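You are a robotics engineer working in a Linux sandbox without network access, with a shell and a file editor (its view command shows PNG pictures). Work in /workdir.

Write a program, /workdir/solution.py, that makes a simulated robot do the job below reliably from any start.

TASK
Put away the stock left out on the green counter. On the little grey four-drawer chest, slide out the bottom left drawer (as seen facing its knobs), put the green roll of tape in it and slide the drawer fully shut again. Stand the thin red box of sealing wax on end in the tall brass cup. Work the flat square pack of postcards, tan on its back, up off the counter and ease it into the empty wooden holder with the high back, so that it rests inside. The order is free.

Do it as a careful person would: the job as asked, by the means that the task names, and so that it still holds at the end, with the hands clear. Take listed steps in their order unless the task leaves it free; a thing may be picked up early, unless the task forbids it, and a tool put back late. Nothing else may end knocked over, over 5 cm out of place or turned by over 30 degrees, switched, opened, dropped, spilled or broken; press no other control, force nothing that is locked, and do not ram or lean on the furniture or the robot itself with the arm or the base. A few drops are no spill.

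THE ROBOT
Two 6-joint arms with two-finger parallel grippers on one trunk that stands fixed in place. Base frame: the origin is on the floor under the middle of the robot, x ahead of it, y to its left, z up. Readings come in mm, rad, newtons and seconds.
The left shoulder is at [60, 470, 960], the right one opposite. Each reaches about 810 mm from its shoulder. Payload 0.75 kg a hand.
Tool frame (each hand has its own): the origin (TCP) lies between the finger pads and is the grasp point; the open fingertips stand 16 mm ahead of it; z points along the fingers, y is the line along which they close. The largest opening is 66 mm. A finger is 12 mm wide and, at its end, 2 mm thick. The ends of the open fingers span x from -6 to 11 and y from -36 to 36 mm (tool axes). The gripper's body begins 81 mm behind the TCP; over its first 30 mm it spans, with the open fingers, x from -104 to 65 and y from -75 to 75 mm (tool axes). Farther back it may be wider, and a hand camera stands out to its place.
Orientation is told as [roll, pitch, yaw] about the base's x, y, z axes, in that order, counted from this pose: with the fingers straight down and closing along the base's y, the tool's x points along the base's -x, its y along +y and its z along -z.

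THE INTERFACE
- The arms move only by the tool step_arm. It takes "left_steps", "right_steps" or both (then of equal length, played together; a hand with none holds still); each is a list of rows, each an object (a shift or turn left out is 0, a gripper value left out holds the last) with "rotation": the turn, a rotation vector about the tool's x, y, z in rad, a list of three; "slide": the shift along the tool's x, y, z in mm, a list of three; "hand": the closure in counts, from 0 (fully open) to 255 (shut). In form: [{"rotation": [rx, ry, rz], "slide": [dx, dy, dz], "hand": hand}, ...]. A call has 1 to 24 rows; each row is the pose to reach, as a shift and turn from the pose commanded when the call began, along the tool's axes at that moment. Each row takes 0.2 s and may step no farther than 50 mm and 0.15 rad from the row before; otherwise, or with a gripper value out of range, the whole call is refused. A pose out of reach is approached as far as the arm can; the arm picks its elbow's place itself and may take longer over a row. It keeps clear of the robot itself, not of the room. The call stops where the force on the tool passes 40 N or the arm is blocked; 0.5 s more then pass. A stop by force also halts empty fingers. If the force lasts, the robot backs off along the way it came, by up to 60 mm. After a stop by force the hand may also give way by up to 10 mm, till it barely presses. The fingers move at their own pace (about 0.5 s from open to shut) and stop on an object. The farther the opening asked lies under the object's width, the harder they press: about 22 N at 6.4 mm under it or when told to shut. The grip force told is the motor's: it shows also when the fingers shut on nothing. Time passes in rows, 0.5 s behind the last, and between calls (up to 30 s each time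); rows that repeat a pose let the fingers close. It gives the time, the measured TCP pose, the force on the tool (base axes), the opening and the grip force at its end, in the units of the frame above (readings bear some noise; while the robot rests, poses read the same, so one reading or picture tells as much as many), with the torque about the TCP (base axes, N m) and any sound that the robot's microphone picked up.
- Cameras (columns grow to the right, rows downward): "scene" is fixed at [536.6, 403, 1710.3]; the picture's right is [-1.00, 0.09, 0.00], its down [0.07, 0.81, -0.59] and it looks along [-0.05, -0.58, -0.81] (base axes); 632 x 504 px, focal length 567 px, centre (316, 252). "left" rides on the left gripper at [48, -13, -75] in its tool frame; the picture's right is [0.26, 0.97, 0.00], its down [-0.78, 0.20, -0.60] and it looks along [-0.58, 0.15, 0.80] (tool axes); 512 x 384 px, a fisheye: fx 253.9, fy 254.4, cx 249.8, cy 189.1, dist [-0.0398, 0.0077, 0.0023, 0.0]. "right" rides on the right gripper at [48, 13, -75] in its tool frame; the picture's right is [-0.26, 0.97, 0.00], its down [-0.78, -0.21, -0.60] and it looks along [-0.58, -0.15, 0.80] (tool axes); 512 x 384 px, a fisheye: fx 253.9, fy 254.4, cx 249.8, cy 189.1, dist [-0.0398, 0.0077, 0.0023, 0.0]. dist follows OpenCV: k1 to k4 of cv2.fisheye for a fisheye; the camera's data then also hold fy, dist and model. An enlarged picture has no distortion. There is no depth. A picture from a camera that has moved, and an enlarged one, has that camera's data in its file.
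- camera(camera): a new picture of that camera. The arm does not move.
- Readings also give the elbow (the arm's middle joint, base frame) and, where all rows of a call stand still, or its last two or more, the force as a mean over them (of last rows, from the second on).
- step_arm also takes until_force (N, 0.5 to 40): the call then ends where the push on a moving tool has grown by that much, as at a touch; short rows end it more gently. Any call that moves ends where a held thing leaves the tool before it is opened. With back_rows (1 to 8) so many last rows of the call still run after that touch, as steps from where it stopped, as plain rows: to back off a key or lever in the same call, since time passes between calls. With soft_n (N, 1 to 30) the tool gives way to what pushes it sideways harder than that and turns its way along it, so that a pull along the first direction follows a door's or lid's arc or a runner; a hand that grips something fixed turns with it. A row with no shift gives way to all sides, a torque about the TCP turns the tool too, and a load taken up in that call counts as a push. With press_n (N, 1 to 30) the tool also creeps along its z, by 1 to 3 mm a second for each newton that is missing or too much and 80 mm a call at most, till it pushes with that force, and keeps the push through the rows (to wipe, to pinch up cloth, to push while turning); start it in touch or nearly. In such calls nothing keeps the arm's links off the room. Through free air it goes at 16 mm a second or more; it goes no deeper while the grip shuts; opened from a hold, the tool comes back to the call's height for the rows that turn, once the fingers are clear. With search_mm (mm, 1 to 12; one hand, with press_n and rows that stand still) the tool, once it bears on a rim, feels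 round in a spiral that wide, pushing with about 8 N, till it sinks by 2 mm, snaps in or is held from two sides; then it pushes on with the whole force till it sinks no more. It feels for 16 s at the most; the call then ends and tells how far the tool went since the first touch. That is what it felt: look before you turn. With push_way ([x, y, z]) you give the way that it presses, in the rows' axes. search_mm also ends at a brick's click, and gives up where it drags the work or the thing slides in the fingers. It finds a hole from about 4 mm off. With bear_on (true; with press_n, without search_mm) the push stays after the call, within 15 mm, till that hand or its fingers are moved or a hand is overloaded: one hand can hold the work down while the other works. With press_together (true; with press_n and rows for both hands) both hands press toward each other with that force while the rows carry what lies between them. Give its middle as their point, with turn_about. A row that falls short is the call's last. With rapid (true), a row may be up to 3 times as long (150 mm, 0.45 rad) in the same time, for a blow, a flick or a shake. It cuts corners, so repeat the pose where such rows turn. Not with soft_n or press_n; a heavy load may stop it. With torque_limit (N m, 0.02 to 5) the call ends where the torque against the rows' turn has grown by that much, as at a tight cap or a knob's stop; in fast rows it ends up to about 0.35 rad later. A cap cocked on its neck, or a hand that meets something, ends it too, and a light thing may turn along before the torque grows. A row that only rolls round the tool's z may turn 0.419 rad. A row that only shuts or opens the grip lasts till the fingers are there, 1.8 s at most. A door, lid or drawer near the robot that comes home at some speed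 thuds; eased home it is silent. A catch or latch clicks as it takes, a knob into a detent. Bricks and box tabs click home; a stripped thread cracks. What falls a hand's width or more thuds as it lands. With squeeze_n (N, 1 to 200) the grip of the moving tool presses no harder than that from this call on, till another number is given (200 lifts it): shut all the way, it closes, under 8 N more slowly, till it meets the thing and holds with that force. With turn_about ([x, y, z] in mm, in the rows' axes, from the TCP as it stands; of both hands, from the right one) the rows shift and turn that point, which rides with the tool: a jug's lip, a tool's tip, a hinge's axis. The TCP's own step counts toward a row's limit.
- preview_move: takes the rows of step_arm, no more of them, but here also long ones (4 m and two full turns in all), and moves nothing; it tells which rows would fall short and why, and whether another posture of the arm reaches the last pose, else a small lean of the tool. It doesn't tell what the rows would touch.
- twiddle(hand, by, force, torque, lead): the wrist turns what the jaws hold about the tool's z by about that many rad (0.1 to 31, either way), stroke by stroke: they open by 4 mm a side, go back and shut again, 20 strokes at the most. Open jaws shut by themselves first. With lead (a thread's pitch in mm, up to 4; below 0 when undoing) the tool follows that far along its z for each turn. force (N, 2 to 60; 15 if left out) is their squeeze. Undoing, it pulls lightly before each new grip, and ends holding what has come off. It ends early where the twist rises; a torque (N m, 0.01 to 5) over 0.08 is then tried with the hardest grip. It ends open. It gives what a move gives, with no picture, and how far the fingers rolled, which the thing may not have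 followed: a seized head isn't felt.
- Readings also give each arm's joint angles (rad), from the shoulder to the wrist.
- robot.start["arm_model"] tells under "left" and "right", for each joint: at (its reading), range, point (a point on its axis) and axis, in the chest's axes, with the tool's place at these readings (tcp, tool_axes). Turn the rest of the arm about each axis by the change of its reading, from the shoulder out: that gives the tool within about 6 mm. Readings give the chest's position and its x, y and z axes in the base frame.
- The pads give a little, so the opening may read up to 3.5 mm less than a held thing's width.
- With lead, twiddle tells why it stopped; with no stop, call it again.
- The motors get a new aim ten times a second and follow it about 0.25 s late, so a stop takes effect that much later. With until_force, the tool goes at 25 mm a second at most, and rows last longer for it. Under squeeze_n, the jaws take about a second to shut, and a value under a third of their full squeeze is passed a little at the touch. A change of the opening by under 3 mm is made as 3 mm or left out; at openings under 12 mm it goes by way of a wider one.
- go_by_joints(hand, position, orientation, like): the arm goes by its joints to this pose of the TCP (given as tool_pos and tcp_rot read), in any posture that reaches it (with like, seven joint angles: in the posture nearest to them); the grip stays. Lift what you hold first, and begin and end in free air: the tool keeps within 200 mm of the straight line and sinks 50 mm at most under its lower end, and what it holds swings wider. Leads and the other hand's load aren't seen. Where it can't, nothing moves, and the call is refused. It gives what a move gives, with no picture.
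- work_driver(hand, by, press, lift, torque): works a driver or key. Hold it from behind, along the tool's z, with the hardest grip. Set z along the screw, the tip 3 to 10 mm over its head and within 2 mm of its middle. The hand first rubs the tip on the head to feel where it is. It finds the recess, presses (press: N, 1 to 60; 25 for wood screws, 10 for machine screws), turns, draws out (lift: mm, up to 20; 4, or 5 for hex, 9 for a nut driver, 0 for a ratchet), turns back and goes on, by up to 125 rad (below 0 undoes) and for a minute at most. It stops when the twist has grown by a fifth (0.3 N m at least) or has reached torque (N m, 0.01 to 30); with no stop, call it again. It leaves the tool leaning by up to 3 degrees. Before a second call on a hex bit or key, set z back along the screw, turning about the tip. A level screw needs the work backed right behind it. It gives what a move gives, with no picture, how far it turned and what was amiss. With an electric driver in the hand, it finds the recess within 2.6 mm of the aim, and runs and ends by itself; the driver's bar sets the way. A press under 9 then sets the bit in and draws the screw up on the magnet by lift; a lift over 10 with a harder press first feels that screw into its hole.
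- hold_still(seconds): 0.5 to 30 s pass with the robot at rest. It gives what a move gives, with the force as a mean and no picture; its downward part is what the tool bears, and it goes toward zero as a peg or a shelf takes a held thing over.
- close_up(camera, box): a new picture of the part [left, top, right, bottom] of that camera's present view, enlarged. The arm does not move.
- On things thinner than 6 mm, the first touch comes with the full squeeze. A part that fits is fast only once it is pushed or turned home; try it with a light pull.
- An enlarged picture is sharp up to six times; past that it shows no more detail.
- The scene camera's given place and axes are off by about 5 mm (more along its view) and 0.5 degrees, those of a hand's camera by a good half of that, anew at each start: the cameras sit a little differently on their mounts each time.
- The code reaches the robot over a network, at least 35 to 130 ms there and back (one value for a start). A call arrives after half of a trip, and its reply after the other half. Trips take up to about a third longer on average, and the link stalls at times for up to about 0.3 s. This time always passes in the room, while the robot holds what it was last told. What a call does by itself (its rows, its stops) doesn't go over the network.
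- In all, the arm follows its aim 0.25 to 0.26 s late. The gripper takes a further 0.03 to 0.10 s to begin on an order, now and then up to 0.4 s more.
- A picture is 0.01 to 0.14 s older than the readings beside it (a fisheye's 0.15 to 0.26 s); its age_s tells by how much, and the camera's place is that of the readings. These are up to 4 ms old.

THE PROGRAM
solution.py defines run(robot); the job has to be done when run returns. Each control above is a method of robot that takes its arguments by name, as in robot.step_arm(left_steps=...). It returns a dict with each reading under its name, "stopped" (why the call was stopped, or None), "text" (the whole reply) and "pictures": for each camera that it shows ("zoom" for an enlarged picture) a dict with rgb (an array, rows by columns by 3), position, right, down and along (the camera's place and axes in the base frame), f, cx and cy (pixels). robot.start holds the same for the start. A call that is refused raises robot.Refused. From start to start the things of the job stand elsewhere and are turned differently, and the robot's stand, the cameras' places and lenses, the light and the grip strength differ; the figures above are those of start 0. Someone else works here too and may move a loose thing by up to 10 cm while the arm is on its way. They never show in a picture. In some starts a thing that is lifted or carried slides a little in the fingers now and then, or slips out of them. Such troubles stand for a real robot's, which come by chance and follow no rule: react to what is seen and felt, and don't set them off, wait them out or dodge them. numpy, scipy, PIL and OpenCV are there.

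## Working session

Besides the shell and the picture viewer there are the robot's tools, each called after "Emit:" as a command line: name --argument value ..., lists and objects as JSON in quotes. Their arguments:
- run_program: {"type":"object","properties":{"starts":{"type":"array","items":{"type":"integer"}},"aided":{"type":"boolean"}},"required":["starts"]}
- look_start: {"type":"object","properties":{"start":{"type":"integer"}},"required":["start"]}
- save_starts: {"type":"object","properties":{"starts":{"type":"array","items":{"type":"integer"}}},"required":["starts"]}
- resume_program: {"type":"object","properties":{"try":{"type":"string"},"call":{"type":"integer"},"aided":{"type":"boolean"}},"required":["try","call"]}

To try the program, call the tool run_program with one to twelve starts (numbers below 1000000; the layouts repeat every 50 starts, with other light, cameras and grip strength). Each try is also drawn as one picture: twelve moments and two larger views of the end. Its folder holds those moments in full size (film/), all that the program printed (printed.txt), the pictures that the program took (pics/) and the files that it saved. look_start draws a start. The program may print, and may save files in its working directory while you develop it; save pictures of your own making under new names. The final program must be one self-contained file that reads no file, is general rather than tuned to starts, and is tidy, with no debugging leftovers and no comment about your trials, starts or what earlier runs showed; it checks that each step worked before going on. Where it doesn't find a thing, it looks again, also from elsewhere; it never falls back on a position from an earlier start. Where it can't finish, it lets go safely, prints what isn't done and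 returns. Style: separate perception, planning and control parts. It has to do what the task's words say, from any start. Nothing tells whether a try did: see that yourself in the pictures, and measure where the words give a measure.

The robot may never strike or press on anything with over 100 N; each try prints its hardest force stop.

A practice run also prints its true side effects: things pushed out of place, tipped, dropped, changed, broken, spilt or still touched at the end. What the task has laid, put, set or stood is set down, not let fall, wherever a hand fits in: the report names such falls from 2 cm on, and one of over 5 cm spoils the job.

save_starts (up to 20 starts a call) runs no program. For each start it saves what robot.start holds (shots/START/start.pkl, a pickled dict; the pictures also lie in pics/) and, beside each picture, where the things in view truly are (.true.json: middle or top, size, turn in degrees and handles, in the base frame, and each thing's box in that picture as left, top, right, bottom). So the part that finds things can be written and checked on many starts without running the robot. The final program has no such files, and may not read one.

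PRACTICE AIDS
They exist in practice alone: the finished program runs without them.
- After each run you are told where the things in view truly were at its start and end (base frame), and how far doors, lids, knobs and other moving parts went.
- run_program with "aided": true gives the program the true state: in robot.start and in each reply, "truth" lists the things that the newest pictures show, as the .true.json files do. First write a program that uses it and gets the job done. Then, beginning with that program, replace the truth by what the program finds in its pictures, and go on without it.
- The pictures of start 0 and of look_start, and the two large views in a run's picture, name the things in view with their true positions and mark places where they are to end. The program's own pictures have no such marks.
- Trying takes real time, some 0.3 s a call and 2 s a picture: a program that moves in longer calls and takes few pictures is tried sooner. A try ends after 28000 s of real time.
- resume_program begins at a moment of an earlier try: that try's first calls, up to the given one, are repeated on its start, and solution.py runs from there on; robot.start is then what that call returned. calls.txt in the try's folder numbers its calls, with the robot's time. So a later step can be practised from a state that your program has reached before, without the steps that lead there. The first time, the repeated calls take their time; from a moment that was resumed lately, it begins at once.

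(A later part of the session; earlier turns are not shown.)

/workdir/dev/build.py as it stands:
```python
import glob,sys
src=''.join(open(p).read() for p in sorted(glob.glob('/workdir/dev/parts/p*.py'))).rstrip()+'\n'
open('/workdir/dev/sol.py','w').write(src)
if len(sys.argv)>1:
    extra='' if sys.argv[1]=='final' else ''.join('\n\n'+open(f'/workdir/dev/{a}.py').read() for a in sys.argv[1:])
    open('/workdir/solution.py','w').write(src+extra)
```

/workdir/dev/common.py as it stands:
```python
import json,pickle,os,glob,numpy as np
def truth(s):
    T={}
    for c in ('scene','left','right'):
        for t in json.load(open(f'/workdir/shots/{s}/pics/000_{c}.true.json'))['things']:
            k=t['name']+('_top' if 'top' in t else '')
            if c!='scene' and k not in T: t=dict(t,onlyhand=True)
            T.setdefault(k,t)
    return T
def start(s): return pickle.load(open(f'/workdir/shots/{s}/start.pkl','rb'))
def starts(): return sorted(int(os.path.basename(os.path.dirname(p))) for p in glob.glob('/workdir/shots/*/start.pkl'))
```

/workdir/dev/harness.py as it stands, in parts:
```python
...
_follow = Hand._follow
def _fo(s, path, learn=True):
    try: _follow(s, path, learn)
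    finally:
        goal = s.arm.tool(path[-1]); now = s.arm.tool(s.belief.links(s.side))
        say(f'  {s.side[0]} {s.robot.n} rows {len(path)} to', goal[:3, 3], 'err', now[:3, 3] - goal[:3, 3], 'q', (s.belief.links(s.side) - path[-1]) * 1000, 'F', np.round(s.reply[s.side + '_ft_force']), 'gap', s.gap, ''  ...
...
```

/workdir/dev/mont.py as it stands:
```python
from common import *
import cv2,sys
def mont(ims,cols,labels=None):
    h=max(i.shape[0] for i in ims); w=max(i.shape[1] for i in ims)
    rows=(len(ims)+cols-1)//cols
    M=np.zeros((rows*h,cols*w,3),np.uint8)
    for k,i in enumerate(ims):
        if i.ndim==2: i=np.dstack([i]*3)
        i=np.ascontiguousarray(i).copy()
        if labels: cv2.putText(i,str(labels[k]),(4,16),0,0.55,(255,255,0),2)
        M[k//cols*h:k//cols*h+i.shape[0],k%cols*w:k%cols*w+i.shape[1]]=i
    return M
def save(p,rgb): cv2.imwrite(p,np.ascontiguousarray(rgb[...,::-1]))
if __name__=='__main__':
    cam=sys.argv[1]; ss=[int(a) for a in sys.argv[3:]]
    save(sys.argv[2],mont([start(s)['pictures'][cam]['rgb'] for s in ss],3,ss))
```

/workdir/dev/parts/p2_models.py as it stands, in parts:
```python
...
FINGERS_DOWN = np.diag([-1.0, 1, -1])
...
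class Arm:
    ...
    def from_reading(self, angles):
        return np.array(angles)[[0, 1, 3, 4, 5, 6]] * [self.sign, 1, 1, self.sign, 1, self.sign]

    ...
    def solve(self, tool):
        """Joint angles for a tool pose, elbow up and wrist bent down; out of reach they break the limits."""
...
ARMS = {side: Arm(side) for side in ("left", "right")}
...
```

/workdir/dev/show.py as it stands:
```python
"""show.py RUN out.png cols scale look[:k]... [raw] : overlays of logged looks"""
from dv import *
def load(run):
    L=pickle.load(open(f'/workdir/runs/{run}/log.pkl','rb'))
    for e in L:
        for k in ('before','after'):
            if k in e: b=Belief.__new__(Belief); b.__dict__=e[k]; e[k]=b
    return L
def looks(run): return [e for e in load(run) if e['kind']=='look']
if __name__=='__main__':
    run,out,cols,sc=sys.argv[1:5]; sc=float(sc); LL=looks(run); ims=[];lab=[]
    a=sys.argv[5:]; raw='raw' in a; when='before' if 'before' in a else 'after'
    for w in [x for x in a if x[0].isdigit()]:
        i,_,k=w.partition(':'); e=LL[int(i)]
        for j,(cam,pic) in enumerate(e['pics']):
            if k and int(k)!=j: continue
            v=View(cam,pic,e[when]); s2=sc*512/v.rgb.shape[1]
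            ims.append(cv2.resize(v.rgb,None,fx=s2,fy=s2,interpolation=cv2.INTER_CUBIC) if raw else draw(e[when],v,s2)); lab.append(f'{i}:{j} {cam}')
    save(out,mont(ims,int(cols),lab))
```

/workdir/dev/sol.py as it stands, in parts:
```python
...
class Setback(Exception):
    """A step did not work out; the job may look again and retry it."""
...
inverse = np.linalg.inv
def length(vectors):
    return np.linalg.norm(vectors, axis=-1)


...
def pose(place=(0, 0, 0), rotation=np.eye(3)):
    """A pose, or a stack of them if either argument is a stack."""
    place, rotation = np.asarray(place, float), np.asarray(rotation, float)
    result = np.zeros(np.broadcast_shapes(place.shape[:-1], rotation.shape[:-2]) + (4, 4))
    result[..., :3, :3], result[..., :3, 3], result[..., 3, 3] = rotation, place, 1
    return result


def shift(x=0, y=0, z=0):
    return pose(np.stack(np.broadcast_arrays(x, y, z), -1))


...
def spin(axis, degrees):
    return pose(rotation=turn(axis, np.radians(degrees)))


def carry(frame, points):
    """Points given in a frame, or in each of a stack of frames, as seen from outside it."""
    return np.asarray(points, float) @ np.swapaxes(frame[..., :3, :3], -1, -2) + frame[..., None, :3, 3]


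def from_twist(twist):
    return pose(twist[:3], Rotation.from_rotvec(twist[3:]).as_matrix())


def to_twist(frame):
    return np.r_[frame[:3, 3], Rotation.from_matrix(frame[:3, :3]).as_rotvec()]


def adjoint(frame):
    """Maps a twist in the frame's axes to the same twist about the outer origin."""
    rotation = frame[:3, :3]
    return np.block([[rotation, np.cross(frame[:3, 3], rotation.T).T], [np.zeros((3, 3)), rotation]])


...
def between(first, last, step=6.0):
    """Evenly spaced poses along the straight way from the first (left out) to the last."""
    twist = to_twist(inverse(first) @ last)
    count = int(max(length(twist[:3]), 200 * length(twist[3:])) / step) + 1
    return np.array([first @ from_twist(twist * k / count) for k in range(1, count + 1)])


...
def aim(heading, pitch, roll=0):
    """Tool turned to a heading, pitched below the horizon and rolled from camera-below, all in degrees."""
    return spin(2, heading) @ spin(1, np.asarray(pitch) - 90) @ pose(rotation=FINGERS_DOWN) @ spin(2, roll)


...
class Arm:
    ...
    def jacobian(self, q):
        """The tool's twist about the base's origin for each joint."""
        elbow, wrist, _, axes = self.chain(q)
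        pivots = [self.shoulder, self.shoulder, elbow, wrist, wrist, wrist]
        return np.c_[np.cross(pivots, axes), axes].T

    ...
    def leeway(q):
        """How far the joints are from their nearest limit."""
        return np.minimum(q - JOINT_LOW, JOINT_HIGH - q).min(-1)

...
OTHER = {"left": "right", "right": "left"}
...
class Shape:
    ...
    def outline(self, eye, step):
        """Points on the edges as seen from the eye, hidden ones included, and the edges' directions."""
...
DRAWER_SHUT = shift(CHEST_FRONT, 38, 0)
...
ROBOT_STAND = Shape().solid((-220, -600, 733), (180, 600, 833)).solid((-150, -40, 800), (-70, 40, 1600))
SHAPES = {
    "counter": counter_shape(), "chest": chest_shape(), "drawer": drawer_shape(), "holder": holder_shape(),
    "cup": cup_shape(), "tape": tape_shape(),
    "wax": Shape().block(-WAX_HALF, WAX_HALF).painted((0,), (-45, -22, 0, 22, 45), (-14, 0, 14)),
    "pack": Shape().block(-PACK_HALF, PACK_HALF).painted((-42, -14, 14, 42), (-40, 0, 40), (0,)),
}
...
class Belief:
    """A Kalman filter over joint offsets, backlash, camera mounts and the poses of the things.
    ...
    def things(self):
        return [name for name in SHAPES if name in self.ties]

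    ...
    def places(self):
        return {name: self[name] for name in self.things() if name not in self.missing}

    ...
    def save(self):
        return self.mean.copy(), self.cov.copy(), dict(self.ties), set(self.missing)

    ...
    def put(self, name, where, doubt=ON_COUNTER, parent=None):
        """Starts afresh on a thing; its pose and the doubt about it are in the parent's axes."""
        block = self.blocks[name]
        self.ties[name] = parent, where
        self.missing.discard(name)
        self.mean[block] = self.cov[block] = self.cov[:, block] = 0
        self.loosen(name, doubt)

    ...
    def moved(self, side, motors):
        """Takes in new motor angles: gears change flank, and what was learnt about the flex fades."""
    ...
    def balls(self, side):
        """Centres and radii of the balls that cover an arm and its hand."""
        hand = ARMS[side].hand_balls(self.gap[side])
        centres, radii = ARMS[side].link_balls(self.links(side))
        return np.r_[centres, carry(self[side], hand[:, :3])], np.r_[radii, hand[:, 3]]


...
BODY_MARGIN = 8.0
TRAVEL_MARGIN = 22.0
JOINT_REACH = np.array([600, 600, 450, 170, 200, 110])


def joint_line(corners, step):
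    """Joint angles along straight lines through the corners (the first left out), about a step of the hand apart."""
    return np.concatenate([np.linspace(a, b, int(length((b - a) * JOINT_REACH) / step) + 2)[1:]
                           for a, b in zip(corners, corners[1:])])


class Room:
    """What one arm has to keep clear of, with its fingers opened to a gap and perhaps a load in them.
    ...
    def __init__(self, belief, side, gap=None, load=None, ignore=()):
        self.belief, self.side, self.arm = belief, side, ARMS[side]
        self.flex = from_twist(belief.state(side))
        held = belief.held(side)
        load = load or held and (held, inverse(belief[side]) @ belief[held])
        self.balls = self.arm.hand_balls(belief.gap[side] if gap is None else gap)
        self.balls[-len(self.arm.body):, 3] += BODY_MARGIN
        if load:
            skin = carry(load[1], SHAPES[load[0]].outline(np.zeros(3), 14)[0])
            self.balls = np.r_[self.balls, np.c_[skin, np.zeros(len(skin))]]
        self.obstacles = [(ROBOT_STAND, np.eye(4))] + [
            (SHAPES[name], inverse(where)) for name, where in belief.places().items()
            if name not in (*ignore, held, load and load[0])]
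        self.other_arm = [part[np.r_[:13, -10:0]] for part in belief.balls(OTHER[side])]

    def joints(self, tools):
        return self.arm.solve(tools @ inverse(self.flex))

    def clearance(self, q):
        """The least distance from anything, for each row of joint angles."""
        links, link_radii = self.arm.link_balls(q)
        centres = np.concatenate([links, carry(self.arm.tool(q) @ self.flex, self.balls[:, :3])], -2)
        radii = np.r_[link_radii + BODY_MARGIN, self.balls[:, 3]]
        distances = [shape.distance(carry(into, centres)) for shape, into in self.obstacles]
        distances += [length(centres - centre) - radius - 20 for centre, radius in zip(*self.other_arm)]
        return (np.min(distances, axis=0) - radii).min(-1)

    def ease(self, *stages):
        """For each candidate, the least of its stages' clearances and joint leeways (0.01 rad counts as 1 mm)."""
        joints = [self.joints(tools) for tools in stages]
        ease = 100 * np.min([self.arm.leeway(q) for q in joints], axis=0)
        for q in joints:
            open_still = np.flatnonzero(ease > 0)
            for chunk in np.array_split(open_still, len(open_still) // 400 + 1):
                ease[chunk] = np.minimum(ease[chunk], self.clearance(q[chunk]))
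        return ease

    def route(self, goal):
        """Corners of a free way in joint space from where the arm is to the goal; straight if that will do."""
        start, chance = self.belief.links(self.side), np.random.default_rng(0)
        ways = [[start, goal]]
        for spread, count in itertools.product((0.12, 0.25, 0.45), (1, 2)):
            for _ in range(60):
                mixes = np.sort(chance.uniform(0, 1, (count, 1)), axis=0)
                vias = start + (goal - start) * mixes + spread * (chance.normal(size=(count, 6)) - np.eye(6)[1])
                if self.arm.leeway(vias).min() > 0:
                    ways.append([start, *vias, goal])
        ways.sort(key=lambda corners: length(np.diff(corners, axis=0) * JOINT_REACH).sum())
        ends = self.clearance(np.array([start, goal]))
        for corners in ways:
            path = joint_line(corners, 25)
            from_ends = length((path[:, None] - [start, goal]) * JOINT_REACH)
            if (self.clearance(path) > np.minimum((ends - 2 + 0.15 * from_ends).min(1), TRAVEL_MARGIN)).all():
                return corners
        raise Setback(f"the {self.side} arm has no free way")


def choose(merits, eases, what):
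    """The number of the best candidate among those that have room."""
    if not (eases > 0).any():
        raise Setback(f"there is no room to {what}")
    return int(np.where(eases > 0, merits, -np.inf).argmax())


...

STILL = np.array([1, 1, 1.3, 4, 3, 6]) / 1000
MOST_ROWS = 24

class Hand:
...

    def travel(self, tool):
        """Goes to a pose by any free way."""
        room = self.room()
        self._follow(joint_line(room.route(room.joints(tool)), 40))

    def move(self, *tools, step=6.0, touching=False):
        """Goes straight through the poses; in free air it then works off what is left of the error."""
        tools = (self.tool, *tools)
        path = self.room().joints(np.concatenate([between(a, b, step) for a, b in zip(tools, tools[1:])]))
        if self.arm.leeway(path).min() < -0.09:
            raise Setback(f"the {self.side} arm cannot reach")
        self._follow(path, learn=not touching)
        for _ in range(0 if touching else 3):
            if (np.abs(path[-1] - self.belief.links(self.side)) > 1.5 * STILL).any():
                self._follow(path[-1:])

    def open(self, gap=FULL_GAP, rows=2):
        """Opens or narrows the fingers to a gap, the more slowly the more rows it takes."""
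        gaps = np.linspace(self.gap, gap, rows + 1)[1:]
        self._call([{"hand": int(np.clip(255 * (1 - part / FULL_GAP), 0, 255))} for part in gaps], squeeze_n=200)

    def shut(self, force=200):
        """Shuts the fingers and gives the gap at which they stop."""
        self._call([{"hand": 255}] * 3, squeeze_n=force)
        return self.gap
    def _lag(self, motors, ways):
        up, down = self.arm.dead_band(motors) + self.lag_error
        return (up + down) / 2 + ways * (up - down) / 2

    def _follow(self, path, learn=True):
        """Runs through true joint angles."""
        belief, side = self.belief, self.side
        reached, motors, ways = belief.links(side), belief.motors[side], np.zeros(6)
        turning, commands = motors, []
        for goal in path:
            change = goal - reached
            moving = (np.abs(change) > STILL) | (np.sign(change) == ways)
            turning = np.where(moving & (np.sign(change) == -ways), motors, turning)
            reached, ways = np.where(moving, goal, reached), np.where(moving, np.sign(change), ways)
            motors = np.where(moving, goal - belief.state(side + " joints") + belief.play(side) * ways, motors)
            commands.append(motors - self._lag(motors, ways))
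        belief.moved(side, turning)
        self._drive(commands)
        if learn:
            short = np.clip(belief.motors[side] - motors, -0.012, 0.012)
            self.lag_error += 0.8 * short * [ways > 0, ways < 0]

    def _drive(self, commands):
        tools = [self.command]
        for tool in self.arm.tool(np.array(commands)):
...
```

```bash
cd /workdir; sed 's/ \+/ /g; s/\[ /[/g' runs/009_start8/out.txt | awk '{ if (NR<8) print; else { sub(/ jr .*/,""); sub(/ e \[.*/,""); print } }' | sed 's/\.[0-9]\?//g'
```

```text
 r 2 rows 8 to [500 -50 1020] err [-1 0 -2] q [0 0 2 9 1 1] F [2 4 6] gap 66 
joint 2
 c [0 0 4 0 0 0] q [-0 -0 2 0 -1 0] e [0 29 8 -4 -5 5] jr [-0 2 -3 1 3 -3]
 c [0 0 8 0 0 0] q [0 0 0 2 1 -1 ] e [0 30 3 -2 -1 4] jr [-0 1 -1 0 -0 -1]
 c [0 0 12 0 0 0] q [0 -1 6 2 0 -1 ] e [0 28 4 -2 -2 4] jr [-0 1 -4 0 0 -1]
 c [0 0 16 0 0 0] q [0 -1 6 2 0 -0] e [0 28 1 -2 -2 4] jr [-0 1 -3 0 1 -2]
 c [0 0 20 0 0 0] q [0 -0 9 1 3 2] e [0 29 0 -2 0 7] jr [-1 0 -1 2 -2 -3]
 c [0 0 24 0 0 0] q [-0 -1 16 4 2 0]
 c [0 0 28 0 0 0] q [0 -2 18 3 1 1]
 c [0 0 24 0 0 0] q [0 -1 16 3 3 3]
 c [0 0 20 0 0 0] q [0 -1 15 8 5 -3]
 c [0 0 16 0 0 0] q [0 -2 17 7 5 -4]
 c [0 0 12 0 0 0] q [0 -2 16 6 4 -0]
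 c [0 0 8 0 0 0] q [-0 -2 8 8 5 -5]
 c [0 0 4 0 0 0] q [-0 -3 0 6 8 -7]
 c [0 0 0 0 0 0] q [-0 -2 -2 10 10 -7]
 c [0 0 -4 0 0 0] q [-0 -2 -3 9 8 -4]
 c [0 0 -8 0 0 0] q [-0 -1 -9 11 10 -7]
 c [0 0 -12 0 0 0] q [-0 -1 -10 9 9 -3]
 c [0 0 -16 0 0 0] q [-0 -3 -13 8 6 -2]
 c [0 0 -20 0 0 0] q [-0 -1 -19 10 2 -4 ]
 c [0 0 -24 0 0 0] q [-0 -2 -21 8 4 -5]
 c [0 0 -20 0 0 0] q [0 -2 -22 8 5 -6]
 c [0 0 -16 0 0 0] q [-0 -3 -21 6 2 0]
 c [0 0 -12 0 0 0] q [-0 -3 -16 5 1 3]
 c [0 0 -8 0 0 0] q [-0 -2 -18 9 2 -2]
 c [0 0 -4 0 0 0] q [-0 -3 -15 10 6 -7]
 c [0 0 0 0 0 0] q [0 -2 -15 9 9 -5]
joint 1
 c [0 6 0 0 0 0] q [-0 -3 -10 10 7 -7]
 c [0 12 0 0 0 0] q [-0 -3 -10 11 6 -6 ]
 c [0 18 0 0 0 0] q [-0 -3 -9 10 5 -5]
 c [0 24 0 0 0 0] q [-0 -4 -3 8 1 -0]
 c [0 30 0 0 0 0] q [0 6 -6 4 6 0]
 c [0 36 0 0 0 0] q [-0 11 -4 11 5 -13]
 c [0 42 0 0 0 0] q [-1 14 -2 13 1 -12 ]
 c [0 36 0 0 0 0] q [-1 15 -2 12 0 -10]
 c [0 30 0 0 0 0] q [-1 14 -1 13 1 -13]
 c [0 24 0 0 0 0] q [-1 15 -3 14 4 -15]
 c [0 18 0 0 0 0] q [-1 16 -4 6 5 -1]
 c [0 12 0 0 0 0] q [-1 14 -2 6 5 -2]
 c [0 6 0 0 0 0] q [-1 15 -5 7 5 -4]
 c [0 0 0 0 0 0] q [-0 13 -2 6 8 -3]
 c [0 -6 0 0 0 0] q [-0 9 -4 9 1 -7]
 c [0 -12 0 0 0 0] q [-0 6 -3 8 1 -7 ]
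 c [0 -18 0 0 0 0] q [-0 0 -5 9 7 -9]
 c [0 -24 0 0 0 0] q [-0 -1 -7 8 7 -9]
 c [0 -30 0 0 0 0] q [-0 -5 -4 8 4 -7]
 c [0 -36 0 0 0 0] q [-0 -11 -9 7 7 -9]
 c [0 -30 0 0 0 0] q [-0 -12 -8 7 7 -7]
 c [0 -24 0 0 0 0] q [-1 -14 -7 9 3 -8 ]
 c [0 -18 0 0 0 0] q [-0 -13 -7 4 2 0]
 c [0 -12 0 0 0 0] q [-1 -14 -5 9 6 -5 ]
 c [0 -6 0 0 0 0] q [-1 -13 -7 9 7 -2 ]
 c [0 0 0 0 0 0] q [-1 -14 -6 10 6 -10]
joint 3
 c [0 0 0 4 0 0] q [-1 -14 -6 10 6 -10]
 c [0 0 0 8 0 0] q [-1 -12 -9 19 8 -12]
 c [0 0 0 12 0 0] q [-1 -12 -9 19 8 -12]
 c [0 0 0 16 0 0] q [-1 -14 -5 22 4 -8]
 c [0 0 0 20 0 0] q [-1 -13 -6 25 6 -9]
 c [0 0 0 24 0 0] q [-0 -12 -7 31 7 -7]
 c [0 0 0 28 0 0] q [-0 -12 -6 30 7 -6]
 c [0 0 0 24 0 0] q [-0 -12 -6 30 6 -6]
 c [0 0 0 20 0 0] q [-0 -13 -4 31 3 -6]
 c [0 0 0 16 0 0] q [-0 -12 -6 27 8 -7 ]
 c [0 0 0 12 0 0] q [-0 -12 -7 27 8 -7]
 c [0 0 0 8 0 0] q [-1 -12 -7 23 8 -9 ]
 c [0 0 0 4 0 0] q [-0 -11 -8 14 9 -2]
 c [0 0 0 0 0 0] q [-1 -11 -8 11 5 -6]
 c [0 0 0 -4 0 0] q [-1 -12 -7 11 4 -8]
 c [0 0 0 -8 0 0] q [-1 -11 -10 9 8 -10]
 c [0 0 0 -12 0 0] q [-0 -12 -5 2 6 -7 ]
 c [0 0 0 -16 0 0] q [-1 -12 -5 3 6 -7]
 c [0 0 0 -20 0 0] q [-1 -12 -7 1 9 -11 ]
 c [0 0 0 -24 0 0] q [-1 -11 -8 -15 8 -2]
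 c [0 0 0 -20 0 0] q [-0 -11 -9 -17 7 -0]
 c [0 0 0 -16 0 0] q [-0 -11 -8 -11 7 -3]
 c [0 0 0 -12 0 0] q [-0 -11 -8 -10 7 -0]
 c [0 0 0 -8 0 0] q [0 -11 -8 -10 7 -0 ]
 c [0 0 0 -4 0 0] q [-0 -10 -8 1 2 -5]
 c [0 0 0 0 0 0] q [-0 -10 -9 1 4 -5]
steps
2 1 c [0 0 40 0 0 0] q [0 -11 10 10 7 -11 ]
2 1 c [0 0 -40 0 0 0] q [0 -11 -44 10 9 -10 ]
2 1 c [0 0 40 0 0 0] q [-0 -11 21 10 7 -5]
2 1 c [0 0 0 0 0 0] q [-0 -11 -5 9 7 -7]
2 6 c [0 0 40 0 0 0] q [-0 -11 27 7 2 -5]
2 6 c [0 0 -40 0 0 0] q [-0 -11 -32 8 2 -8]
2 6 c [0 0 40 0 0 0] q [-0 -10 31 4 1 1]
2 6 c [0 0 0 0 0 0] q [-0 -11 6 7 6 -7 ]
1 1 c [0 40 0 0 0 0] q [-0 16 -0 8 9 -5]
1 1 c [0 -40 0 0 0 0] q [-0 -29 3 7 -1 -4]
1 1 c [0 40 0 0 0 0] q [-0 11 2 4 3 2]
1 1 c [0 0 0 0 0 0] q [-0 12 -3 9 6 -10]
1 6 c [0 40 0 0 0 0] q [-0 17 -3 9 4 -7]
1 6 c [0 -40 0 0 0 0] q [-0 -19 -5 10 7 -7]
1 6 c [0 40 0 0 0 0] q [-0 20 -7 7 7 -5]
1 6 c [0 0 0 0 0 0] q [0 22 -14 11 14 -11 ]
```

```bash
cd /workdir/dev; cat > /tmp/a.py <<'E'
from show import *
L=load('009_start8'); arm=ARMS['right']; Q=[];P=[];QC=[];QL=[]
for e in L:
    kw=e['kw']
    if e['call']=='go_by_joints': C=pose(kw['position'],Rotation.from_euler('xyz',kw['orientation']).as_matrix()@FINGERS_DOWN)
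    else: r=kw['right_steps'][-1]; C=C@from_twist(np.r_[r['slide'],r['rotation']])
    r=e['r']; Q.append(arm.from_reading(r['right_joint angles'])); QL.append(r['left_joint angles']); QC.append(arm.solve(C)); P.append(arm.solve(pose(r['right_tool_pos'],Rotation.from_euler('xyz',r['right_tcp_rot']).as_matrix()@FINGERS_DOWN)))
Q,P,QC,QL=[1000*np.array(a)[2:] for a in (Q,P,QC,QL)]
print('left sd',QL.std(0))
import matplotlib
E
sed -i '$d' /tmp/a.py; cat >> /tmp/a.py <<'E'
im=np.full((6*150,1400,3),255,np.uint8)
for j in range(6):
    for A,col in ((QC,(0,160,0)),(P,(160,160,255)),(Q,(255,0,0))):
        ref=QC[0,j] if A is QC else Q[0,j]
        pts=np.c_[20+np.arange(len(A))*14,j*150+75-(A[:,j]-ref)*1.7].astype(np.int32); cv2.polylines(im,[pts],False,col,1,cv2.LINE_AA)
        if A is Q:
            for p in pts: cv2.circle(im,tuple(p.tolist()),2,col,-1)
save('/tmp/a.png',im)
E
./py /tmp/a.py
```

```text
left sd [0.56 1.03 0.   0.41 0.46 0.   0.  ]
```

View /tmp/a.png

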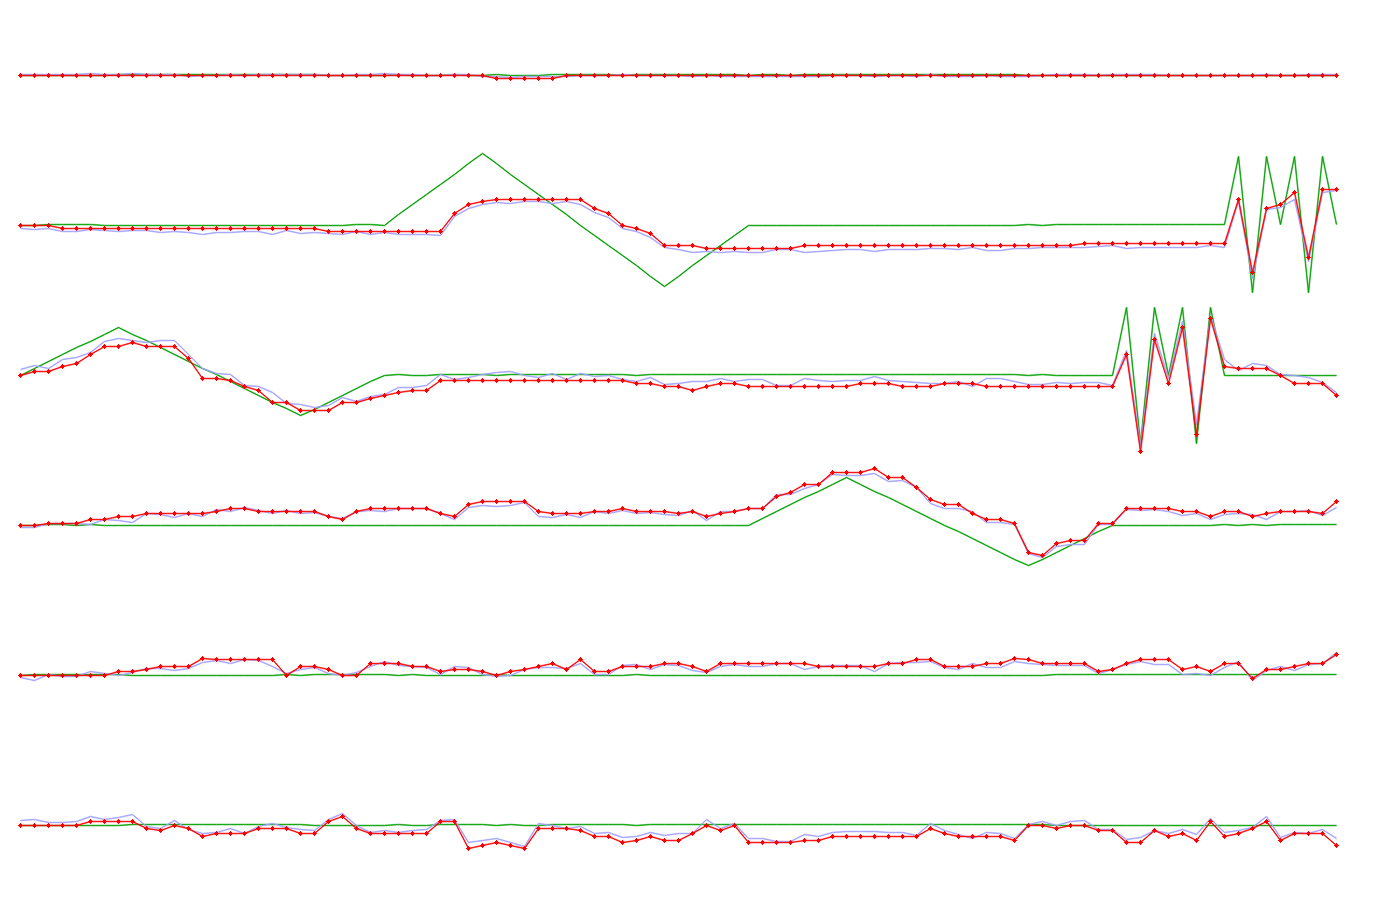

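```bash
cd /workdir/dev; python3 - <<'E'
p='parts/p7_control.py'; s=open(p).read()
s=s.replace('''STILL = np.array([1, 1, 1.3, 4, 3, 6]) / 1000
''','''STILL = np.array([1, 1.5, 2, 3, 3, 6]) / 1000
GENTLE_ROW = np.array([20, 12, 12, 30, 30, 40]) / 1000
TWIST_WEIGHTS = np.array([1, 1, 1, 40, 40, 40])
''')
a=s.index('    def travel('); b=s.index('    def open(')
s=s[:a]+'''    def travel(self, tool):
        """Goes to a pose by any free way."""
        room = self.room()
        self._follow(joint_line(room.route(room.joints(tool)), 40), gently=False)

    def move(self, *tools, step=6.0, within=2.0):
        """Goes straight through the poses and trims the last one; within=None is for moves that touch things."""
        tools = (self.tool, *tools)
        path = self.room().joints(np.concatenate([between(a, b, step) for a, b in zip(tools, tools[1:])]))
        if self.arm.leeway(path).min() < -0.09:
            raise Setback(f"the {self.side} arm cannot reach")
        self._follow(path, learn=within is not None)
        for _ in range(0 if within is None else 4):
            links = self.belief.links(self.side)
            error = TWIST_WEIGHTS * to_twist(inverse(self.tool) @ tools[-1])
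            if length(error) < within:
                break
            effects = TWIST_WEIGHTS[:, None] * adjoint(inverse(self.tool)) @ self.arm.jacobian(links)
            change = np.linalg.pinv(effects * [1, 0, 0, 1, 1, 1], rcond=1e-3) @ error
            if length(effects @ change - error) > 0.75 * within:
                change = path[-1] - links
            self._follow([links + change])

'''+s[b:]
s=s.replace('''    def _follow(self, path, learn=True):''','''    def _follow(self, path, gently=True, learn=True):''')
s=s.replace('''        turning, commands = motors, []
''','''        turning, commands = motors, [self.arm.solve(self.command)]
''')
s=s.replace('''            commands.append(motors - self._lag(motors, ways))
        belief.moved(side, turning)
        self._drive(commands)
        if learn:
            short = np.clip(belief.motors[side] - motors, -0.012, 0.012)
            self.lag_error += 0.8 * short * [ways > 0, ways < 0]
''','''            commands.append(motors - self._lag(motors, ways))
        if gently:
            rows = int((np.abs(commands[-1] - commands[-2]) / GENTLE_ROW).max()) + 2
            commands[-2:] = np.linspace(commands[-2], commands[-1], rows)
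        belief.moved(side, turning)
        self._drive(commands[1:])
        if gently and learn:
            self.lag_error += 0.5 * np.clip(belief.motors[side] - motors, -0.012, 0.012) * [ways > 0, ways < 0]
''')
open(p,'w').write(s)
p='harness.py'; s=open(p).read()
s=s.replace("def _fo(s, path, learn=True):\n    try: _follow(s, path, learn)","def _fo(s, path, gently=True, learn=True):\n    try: _follow(s, path, gently, learn)")
open(p,'w').write(s)
p='parts/p5_planning.py'; s=open(p).read()
a=s.index('        distances = [shape.distance(carry(into, centres))'); b=s.index('    def ease(')
s=s[:a]+'''        middles = centres.mean(0)
        reaches = radii + length(centres - middles).max(0) + AMPLE
        clearance = np.full(len(q), AMPLE)
        for distance in self.obstacles:
            near = distance(middles) < reaches
            if near.any():
                clearance = np.minimum(clearance, (distance(centres[:, near]) - radii[near]).min(-1))
        return clearance

'''+s[b:]
a=s.index('        self.obstacles = [(ROBOT_STAND'); b=s.index('    def joints(')
s=s[:a]+'''        centres, radii = (part[np.r_[:13, -10:0]] for part in belief.balls(OTHER[side]))
        self.obstacles = [ROBOT_STAND.distance, lambda points: (length(points[..., None, :] - centres) - radii).min(-1) - 20]
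        self.obstacles += [lambda points, shape=SHAPES[name], into=inverse(where): shape.distance(carry(into, points))
                           for name, where in belief.places().items() if name not in (*ignore, held, load and load[0])]

'''+s[b:]
s=s.replace("TRAVEL_MARGIN = 22.0\n","TRAVEL_MARGIN = 22.0\nAMPLE = 30.0\n")
s=s.replace('''            for chunk in np.array_split(open_still, len(open_still) // 400 + 1):
                ease[chunk]''','''            for first in range(0, len(open_still), 400):
                chunk = open_still[first:first + 400]
                ease[chunk]''')
s=s.replace('''def choose(merits''','''def optimise(merit, low, high, rounds=14, count=240):
    """The best values between two bounds and their merit, by the cross-entropy method; merit takes one array each."""
    chance = np.random.default_rng(0)
    samples = chance.uniform(low, high, (5 * count, len(low)))
    for _ in range(rounds):
        merits = merit(*samples.T)
        best = samples[np.argsort(-merits)[:count // 8]]
        fresh = chance.multivariate_normal(best[:count // 16].mean(0), 1.5 * np.cov(best.T), count)
        samples = np.r_[best[:count // 16], np.clip(fresh, low, high)]
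    return best[0], merits.max()


def choose(merits''')
open(p,'w').write(s)
E
python3 build.py; cat > /tmp/a.py <<'E'
from dv import *
from sol import Room
def world(cx,cy):
    b=Belief(start(0)); b.put('counter',shift(cx-320,cy-560,860)); b.put('chest',shift(cx,cy,860)); b.put('drawer',shift(-50)@DRAWER_SHUT,[.3]*6,'chest')
    for s in ARMS: b.motors[s]=ARMS[s].solve(shift(250,-400*ARMS[s].sign,1150)@aim(0,80))
    return b
def plan(b,side,G,gap,need=2.5):
    room=Room(b,side,gap=gap,load=('tape',G)); D=b['drawer']
    def tools(x,y,z,h,p,r,ah,ap):
        R=aim(h,p,r); T=D@shift(x,y,z)@R@pose(-G[:3,3]); way=-(D@aim(ah,ap))[...,:3,2]
        return [pose(way*d)@T for d in (0,8,18,32,55)]
    def merit(*v):
        st=tools(*v); e=room.ease(st[0]); ok=e>-3; e[ok]=np.minimum(e[ok],room.ease(*[s[ok] for s in st[1:]]))
        return -v[2]+8*np.minimum(e-need,0)
    v,m=optimise(merit,[15,-12,16,-50,25,-60,-50,45],[45,12,70,50,85,60,50,95])
    T=tools(*v)[0]@G; t=np.arccos(abs(T[2,2])); return v,m,np.degrees(t),v[2]-21.6*np.sin(t)-7.5*np.cos(t)-8
if __name__=='__main__':
  for cx,cy,side in ((650,-20,'left'),(650,-70,'right'),(650,-120,'right'),(600,-70,'right'),(550,-120,'right')):
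    b=world(cx,cy)
    for nm,G,gap in [(f'wall{s}',inverse(shift(0,s*18.1,-4.5)@aim(0,85)@shift(-3.8,0,-16)),13) for s in (1,-1)]+[(f'outer{p}',inverse(aim(0,p)@shift(-3,0,-12)),47) for p in (90,50)]+[('face',shift(3,0,30)@spin(0,90),20)]:
        t0=time.time(); v,m,t,low=plan(b,side,G,gap); print(cx,cy,nm,v.round(),f'merit {m:.0f} tilt {t:.0f} centre fall {v[2]-15.5:.0f} low fall {low:.0f} {time.time()-t0:.1f}s')
E
./py /tmp/a.py
```

```text
650 -20 wall1 [ 45.   3.  16. -46.  33. -60.  50.  50.] merit -41 tilt 54 centre fall 0 low fall -14 0.7s
650 -20 wall-1 [ 19.  -7.  16. -37.  26.  60.  -5.  54.] merit -37 tilt 62 centre fall 0 low fall -15 0.5s
650 -20 outer90 [ 30. -11.  17. -50.  26. -16. -42.  63.] merit -39 tilt 64 centre fall 2 low fall -14 0.7s
650 -20 outer50 [ 32.  -3.  16. -48.  33.  46.  -9.  60.] merit -38 tilt 38 centre fall 0 low fall -11 0.9s
650 -20 face [ 29.   3.  16. -35.  25.   9.   1.  50.] merit -37 tilt 82 centre fall 0 low fall -14 0.8s
650 -70 wall1 [ 18.   3.  16.  50.  36. -50.  25.  60.] merit -37 tilt 51 centre fall 0 low fall -13 0.5s
650 -70 wall-1 [38. 12. 18. 46. 26. 60. 42. 52.] merit -41 tilt 61 centre fall 2 low fall -13 0.7s
650 -70 outer90 [ 17.   2.  16.  50.  32. -44.  38.  60.] merit -37 tilt 58 centre fall 1 low fall -14 0.7s
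650 -70 outer50 [ 17.   4.  16.  50.  29. -12.  50.  91.] merit -37 tilt 22 centre fall 0 low fall -7 0.9s
650 -70 face [ 16.   2.  16. -18.  26.  60. -16.  80.] merit -49 tilt 39 centre fall 0 low fall -11 1.3s
650 -120 wall1 [ 45.  -8.  16.  30.  29. -60. -37.  45.] merit -36 tilt 59 centre fall 0 low fall -14 0.7s
650 -120 wall-1 [45.  2. 16. 44. 33. 60. 40. 81.] merit -38 tilt 55 centre fall 0 low fall -14 0.9s
650 -120 outer90 [ 16.   9.  16.   8.  60. -53. -38.  50.] merit -41 tilt 30 centre fall 1 low fall -9 1.2s
650 -120 outer50 [ 16.   6.  17.  35.  54. -54.  -6.  65.] merit -42 tilt 33 centre fall 2 low fall -9 1.2s
650 -120 face [ 23.   8.  16.  27.  32.  33. -24.  77.] merit -39 tilt 63 centre fall 0 low fall -15 1.2s
600 -70 wall1 [ 38.  -7.  16.  49.  41. -60. -10.  50.] merit -37 tilt 47 centre fall 0 low fall -13 0.6s
600 -70 wall-1 [ 45.  -1.  16.  50.  32.  33. -43.  94.] merit -36 tilt 54 centre fall 1 low fall -14 0.6s
600 -70 outer90 [ 42.   9.  16.  49.  37. -50.  28.  54.] merit -39 tilt 53 centre fall 0 low fall -14 1.0s
600 -70 outer50 [ 15.   9.  16.  18.  58. -53. -37.  52.] merit -43 tilt 31 centre fall 1 low fall -9 1.1s
600 -70 face [32.  5. 16. 35. 29. 17.  5. 54.] merit -37 tilt 76 centre fall 0 low fall -15 1.1s
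550 -120 wall1 [ 35.  -4.  16.  50.  30. -12.  26.  45.] merit -38 tilt 55 centre fall 0 low fall -14 0.8s
550 -120 wall-1 [ 34.   4.  37. -37.  64. -33.  -9.  72.] merit -37 tilt 22 centre fall 21 low fall 14 1.7s
550 -120 outer90 [ 45. -12.  16.  50.  37.  54.  50.  67.] merit -36 tilt 53 centre fall 1 low fall -14 0.8s
550 -120 outer50 [ 45. -12.  16.  50.  38.  60.  50.  64.] merit -37 tilt 44 centre fall 0 low fall -12 0.8s
550 -120 face [ 36.  -3.  32.  -2.  69.   0. -46.  67.] merit -32 tilt 90 centre fall 17 low fall 2 2.0s
```

```bash
cd /workdir/dev; python3 - <<'E'
p='parts/p5_planning.py'; s=open(p).read()
s=s.replace("outline(np.zeros(3), 14)[0])","outline(np.zeros(3), 7)[0])")
s=s.replace('''    def route(self, goal):''','''    def run(self, tools, ways, margin, most, step=4.0):
        """How far each tool pose can go along its way with this ease; below zero if it lacks that from the start."""
        spare = self.ease(tools) - margin
        run, going = np.minimum(spare, 0), np.flatnonzero(spare > 0)
        for distance in np.arange(step, most + step, step):
            ahead = self.ease(pose(distance * ways[going]) @ tools[going]) - margin
            run[going] += step * spare[going] / (spare[going] - np.minimum(ahead, 0))
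            spare[going] = ahead
            going = going[ahead > 0]
        return run

    def route(self, goal):''')
open(p,'w').write(s)
E
python3 build.py; cat > /tmp/a.py <<'E'
from dv import *
from sol import Room
def world(cx,cy):
    b=Belief(start(0)); b.put('counter',shift(cx-320,cy-560,860)); b.put('chest',shift(cx,cy,860)); b.put('drawer',shift(-50)@DRAWER_SHUT,[.3]*6,'chest')
    for s in ARMS: b.motors[s]=ARMS[s].solve(shift(250,-400*ARMS[s].sign,1150)@aim(0,80))
    return b
def plan(b,side,G,gap,need=2.5):
    room=Room(b,side,gap=gap,load=('tape',G)); D=b['drawer']
    def tools(x,y,h,p,r,ah,ap):
        way=(D@aim(ah,ap))[...,:3,2]; T=pose(-30*way)@D@shift(x,y,64)@aim(h,p,r)@pose(-G[:3,3]); return T,way
    def merit(*v):
        T,way=tools(*v); return (room.run(T,way,need,80)-30)*-way[...,2]
    v,m=optimise(merit,[5,-10,-50,25,-60,-50,45],[30,10,50,85,60,50,95])
    T=tools(*v)[0]@G; t=np.arccos(abs(T[2,2])); return v,m,np.degrees(t),64-m-21.6*np.sin(t)-7.5*np.cos(t)-8
if __name__=='__main__':
  for cx,cy,side in ((650,-20,'left'),(650,-70,'right'),(650,-120,'right'),(600,-70,'right'),(550,-120,'right')):
    b=world(cx,cy)
    for nm,G,gap in [(f'wall{s}',inverse(shift(0,s*18.1,-4.5)@aim(0,85)@shift(-3.8,0,-16)),13) for s in (1,-1)]+[(f'outer{p}',inverse(aim(0,p)@shift(-3,0,-12)),47) for p in (90,50)]+[('face',shift(3,0,30)@spin(0,90),20)]:
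        t0=time.time(); v,m,t,low=plan(b,side,G,gap); print(cx,cy,nm,v.round(),f'merit {m:.0f} tilt {t:.0f} centre fall {64-m-15.5:.0f} low fall {low:.0f} {time.time()-t0:.1f}s')
E
./py /tmp/a.py
```

```text
650 -20 wall1 [ 5.  5. -4. 53. 25.  6. 45.] merit -8 tilt 32 centre fall 56 low fall 46 2.1s
650 -20 wall-1 [ 5.  9. -4. 53. 25. -1. 45.] merit -7 tilt 33 centre fall 56 low fall 45 1.7s
650 -20 outer90 [ 5.  9. -1. 53. 27.  2. 45.] merit -8 tilt 37 centre fall 57 low fall 45 2.0s
650 -20 outer50 [ 29.  -4. -49.  56. -23. -23.  50.] merit -5 tilt 15 centre fall 54 low fall 48 2.5s
650 -20 face [ 24.   6. -40.  59.  47.   8.  56.] merit 19 tilt 68 centre fall 30 low fall 15 5.0s
650 -70 wall1 [  5.  -5.   4.  53. -25.  -2.  45.] merit -7 tilt 33 centre fall 56 low fall 45 1.9s
650 -70 wall-1 [ 5. -1. -5. 54. 24. 12. 45.] merit -8 tilt 32 centre fall 56 low fall 46 2.2s
650 -70 outer90 [  5.  -6.   0.  57. -28.   4.  45.] merit -8 tilt 33 centre fall 56 low fall 46 1.5s
650 -70 outer50 [ 28.   3.  49.  58.  32. -37.  46.] merit -4 tilt 20 centre fall 53 low fall 46 2.3s
650 -70 face [ 25.  -5.  39.  60. -47.  -9.  57.] merit 19 tilt 68 centre fall 30 low fall 14 4.5s
650 -120 wall1 [  5.   1.   4.  53. -25.   6.  45.] merit -7 tilt 33 centre fall 56 low fall 45 2.1s
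650 -120 wall-1 [ 5.  1. -4. 55. 24. 16. 45.] merit -8 tilt 31 centre fall 56 low fall 46 2.9s
650 -120 outer90 [ 5. -1.  0. 57. 28. -0. 45.] merit -7 tilt 33 centre fall 56 low fall 45 2.0s
650 -120 outer50 [26.  7. 45. 67. 34. 50. 45.] merit -2 tilt 24 centre fall 50 low fall 42 3.0s
650 -120 face [ 24.  -4.  39.  59. -52. -16.  57.] merit 19 tilt 66 centre fall 30 low fall 15 4.6s
600 -70 wall1 [  5.   5.   4.  52. -25.   2.  45.] merit -7 tilt 33 centre fall 56 low fall 45 1.8s
600 -70 wall-1 [ 5. -2. -4. 54. 25.  4. 45.] merit -8 tilt 32 centre fall 56 low fall 46 2.2s
600 -70 outer90 [  5.   3.   0.  58.  28. -10.  45.] merit -8 tilt 32 centre fall 56 low fall 46 2.6s
600 -70 outer50 [27.  4. 50. 68. 50. 18. 48.] merit -0 tilt 30 centre fall 49 low fall 39 2.9s
600 -70 face [ 25.  -4.  39.  60. -48. -15.  59.] merit 19 tilt 68 centre fall 30 low fall 14 4.3s
550 -120 wall1 [ 7. -2. -3. 65. 25. -6. 45.] merit -8 tilt 21 centre fall 57 low fall 49 3.0s
550 -120 wall-1 [  5.   2.   3.  60. -25.  32.  46.] merit -8 tilt 25 centre fall 56 low fall 48 3.3s
550 -120 outer90 [  5.  -3.  -1.  59. -29.   7.  46.] merit -8 tilt 31 centre fall 56 low fall 46 3.0s
550 -120 outer50 [25. -1. -2. 78. -2.  8. 47.] merit 4 tilt 28 centre fall 44 low fall 35 4.2s
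550 -120 face [ 24.  -4.  39.  59. -50. -13.  54.] merit 18 tilt 67 centre fall 30 low fall 15 4.7s
```

```bash
cd /workdir/dev; cat > /tmp/b.py <<'E'
import sys; sys.path.insert(0,'/tmp')
from a import *
def plan(b,side,G,gap,r0,need=2.0):
    room=Room(b,side,gap=gap,load=('tape',G)); D=b['drawer']
    def tools(x,y,h,p,r,ah,ap):
        way=(D@aim(ah,ap))[...,:3,2]; T=pose(-30*way)@D@shift(x,y,64)@aim(h,p,r)@pose(-G[:3,3]); return T,way
    def merit(*v):
        T,way=tools(*v); return (room.run(T,way,need,80)-30)*-way[...,2]
    v,m=optimise(merit,[10,-10,-60,15,r0-50,-60,50],[32,10,60,85,r0+50,60,100],rounds=12,count=160)
    T=tools(*v)[0]@G; t=np.arccos(abs(T[2,2])); return v,m,np.degrees(t),64-m-21.6*np.sin(t)-7.5*np.cos(t)-8
cx,cy,side=((650,-70,'right'),(550,-70,'right'))[int(sys.argv[1])]
b=world(cx,cy)
C=[(f'wall{s} p{p}',inverse(shift(0,s*18.1,-2)@aim(0,p)@shift(-3.8,0,-16)),12) for s in (1,-1) for p in (68,90,112)]+[(f'outer{p}',inverse(aim(0,p)@shift(-3,0,-12)),47) for p in (30,125)]+[(f'face{a}',shift(3,0,12)@spin(1,a)@shift(z=18)@spin(0,90),20) for a in (0,-45,45)]
for nm,G,gap in C:
    R=sorted([(r0,)+plan(b,side,G,gap,r0) for r0 in (-135,-45,45,135)],key=lambda r:-r[2]); r0,v,m,t,low=R[0]
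    print(cx,nm,v.round(),f'depth {m:.0f} tilt {t:.0f} centre fall {64-m-15.5:.0f} low fall {low:.0f}',[round(r[2]) for r in R[1:]])
E
./py /tmp/b.py 0 > /tmp/o0 & ./py /tmp/b.py 1 > /tmp/o1; wait; cat /tmp/o0 /tmp/o1
```

```text
650 wall1 p68 [ 28.  -6.  -1.  39. 145.  35.  59.] depth 6 tilt 69 centre fall 42 low fall 27 [4, 1, -8]
650 wall1 p90 [ 29.   2.  23.  29.   5. -60.  51.] depth -1 tilt 61 centre fall 49 low fall 34 [-4, -5, -6]
650 wall1 p112 [28. -6.  8. 42.  5. 27. 59.] depth 9 tilt 70 centre fall 40 low fall 24 [7, -7, -8]
650 wall-1 p68 [ 21.  -5.  25.  22. -94. -60.  75.] depth 6 tilt 71 centre fall 42 low fall 27 [0, -5, -9]
650 wall-1 p90 [ 24.   4.   3.  21. -89. -48.  65.] depth 6 tilt 69 centre fall 42 low fall 27 [-2, -5, -10]
650 wall-1 p112 [ 27.  -7.   7.  27. -66.   1.  68.] depth 6 tilt 74 centre fall 42 low fall 27 [6, -8, -8]
650 outer30 [27.  2. 19. 56. -2.  7. 51.] depth 4 tilt 26 centre fall 45 low fall 36 [3, 3, 2]
650 outer125 [25.  2. 15. 52.  3. 32. 65.] depth 2 tilt 73 centre fall 46 low fall 31 [2, -4, -5]
650 face0 [ 25.  -3.  37.  61. 130. -19.  58.] depth 20 tilt 68 centre fall 29 low fall 14 [20, 17, 17]
650 face-45 [ 24.   5.  47.  42. 170. -16.  74.] depth 14 tilt 83 centre fall 34 low fall 19 [14, 12, 9]
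650 face45 [ 27.  -6.  23.  49. -27. -16.  68.] depth 17 tilt 73 centre fall 31 low fall 16 [15, 13, 6]
550 wall1 p68 [ 21.   3. -17.  20.  96.  60.  78.] depth 5 tilt 74 centre fall 43 low fall 28 [0, -5, -5]
550 wall1 p90 [ 25.   5.  -5.  23.  54. -49.  63.] depth 3 tilt 67 centre fall 46 low fall 30 [-7, -8, -8]
550 wall1 p112 [25. -7. 34. 34. 65. 29. 70.] depth 10 tilt 67 centre fall 39 low fall 24 [1, -3, -3]
550 wall-1 p68 [  28.   -5.   22.   38. -130.   46.   54.] depth 7 tilt 68 centre fall 41 low fall 26 [2, -4, -5]
550 wall-1 p90 [ 22.   6.  -7.  20. -89. -60.  76.] depth 5 tilt 70 centre fall 43 low fall 28 [5, -9, -9]
550 wall-1 p112 [ 26.  -6. -12.  35. -52.  47.  65.] depth 9 tilt 70 centre fall 40 low fall 24 [3, -4, -5]
550 outer30 [20.  1.  9. 77. 13. -3. 70.] depth 6 tilt 47 centre fall 43 low fall 29 [6, 6, 5]
550 outer125 [  26.    2.   35.   77. -147.    4.   59.] depth 5 tilt 25 centre fall 43 low fall 35 [5, 3, 2]
550 face0 [ 27.  -6.  35.  63. 128.  -9.  68.] depth 20 tilt 69 centre fall 28 low fall 13 [20, 18, 18]
550 face-45 [ 22.  -5.  47.  52. 154.  -6.  65.] depth 15 tilt 74 centre fall 34 low fall 19 [15, 14, 14]
550 face45 [ 26.  -1.  43.  43. -10.   0.  72.] depth 17 tilt 82 centre fall 31 low fall 16 [17, 15, 15]
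```

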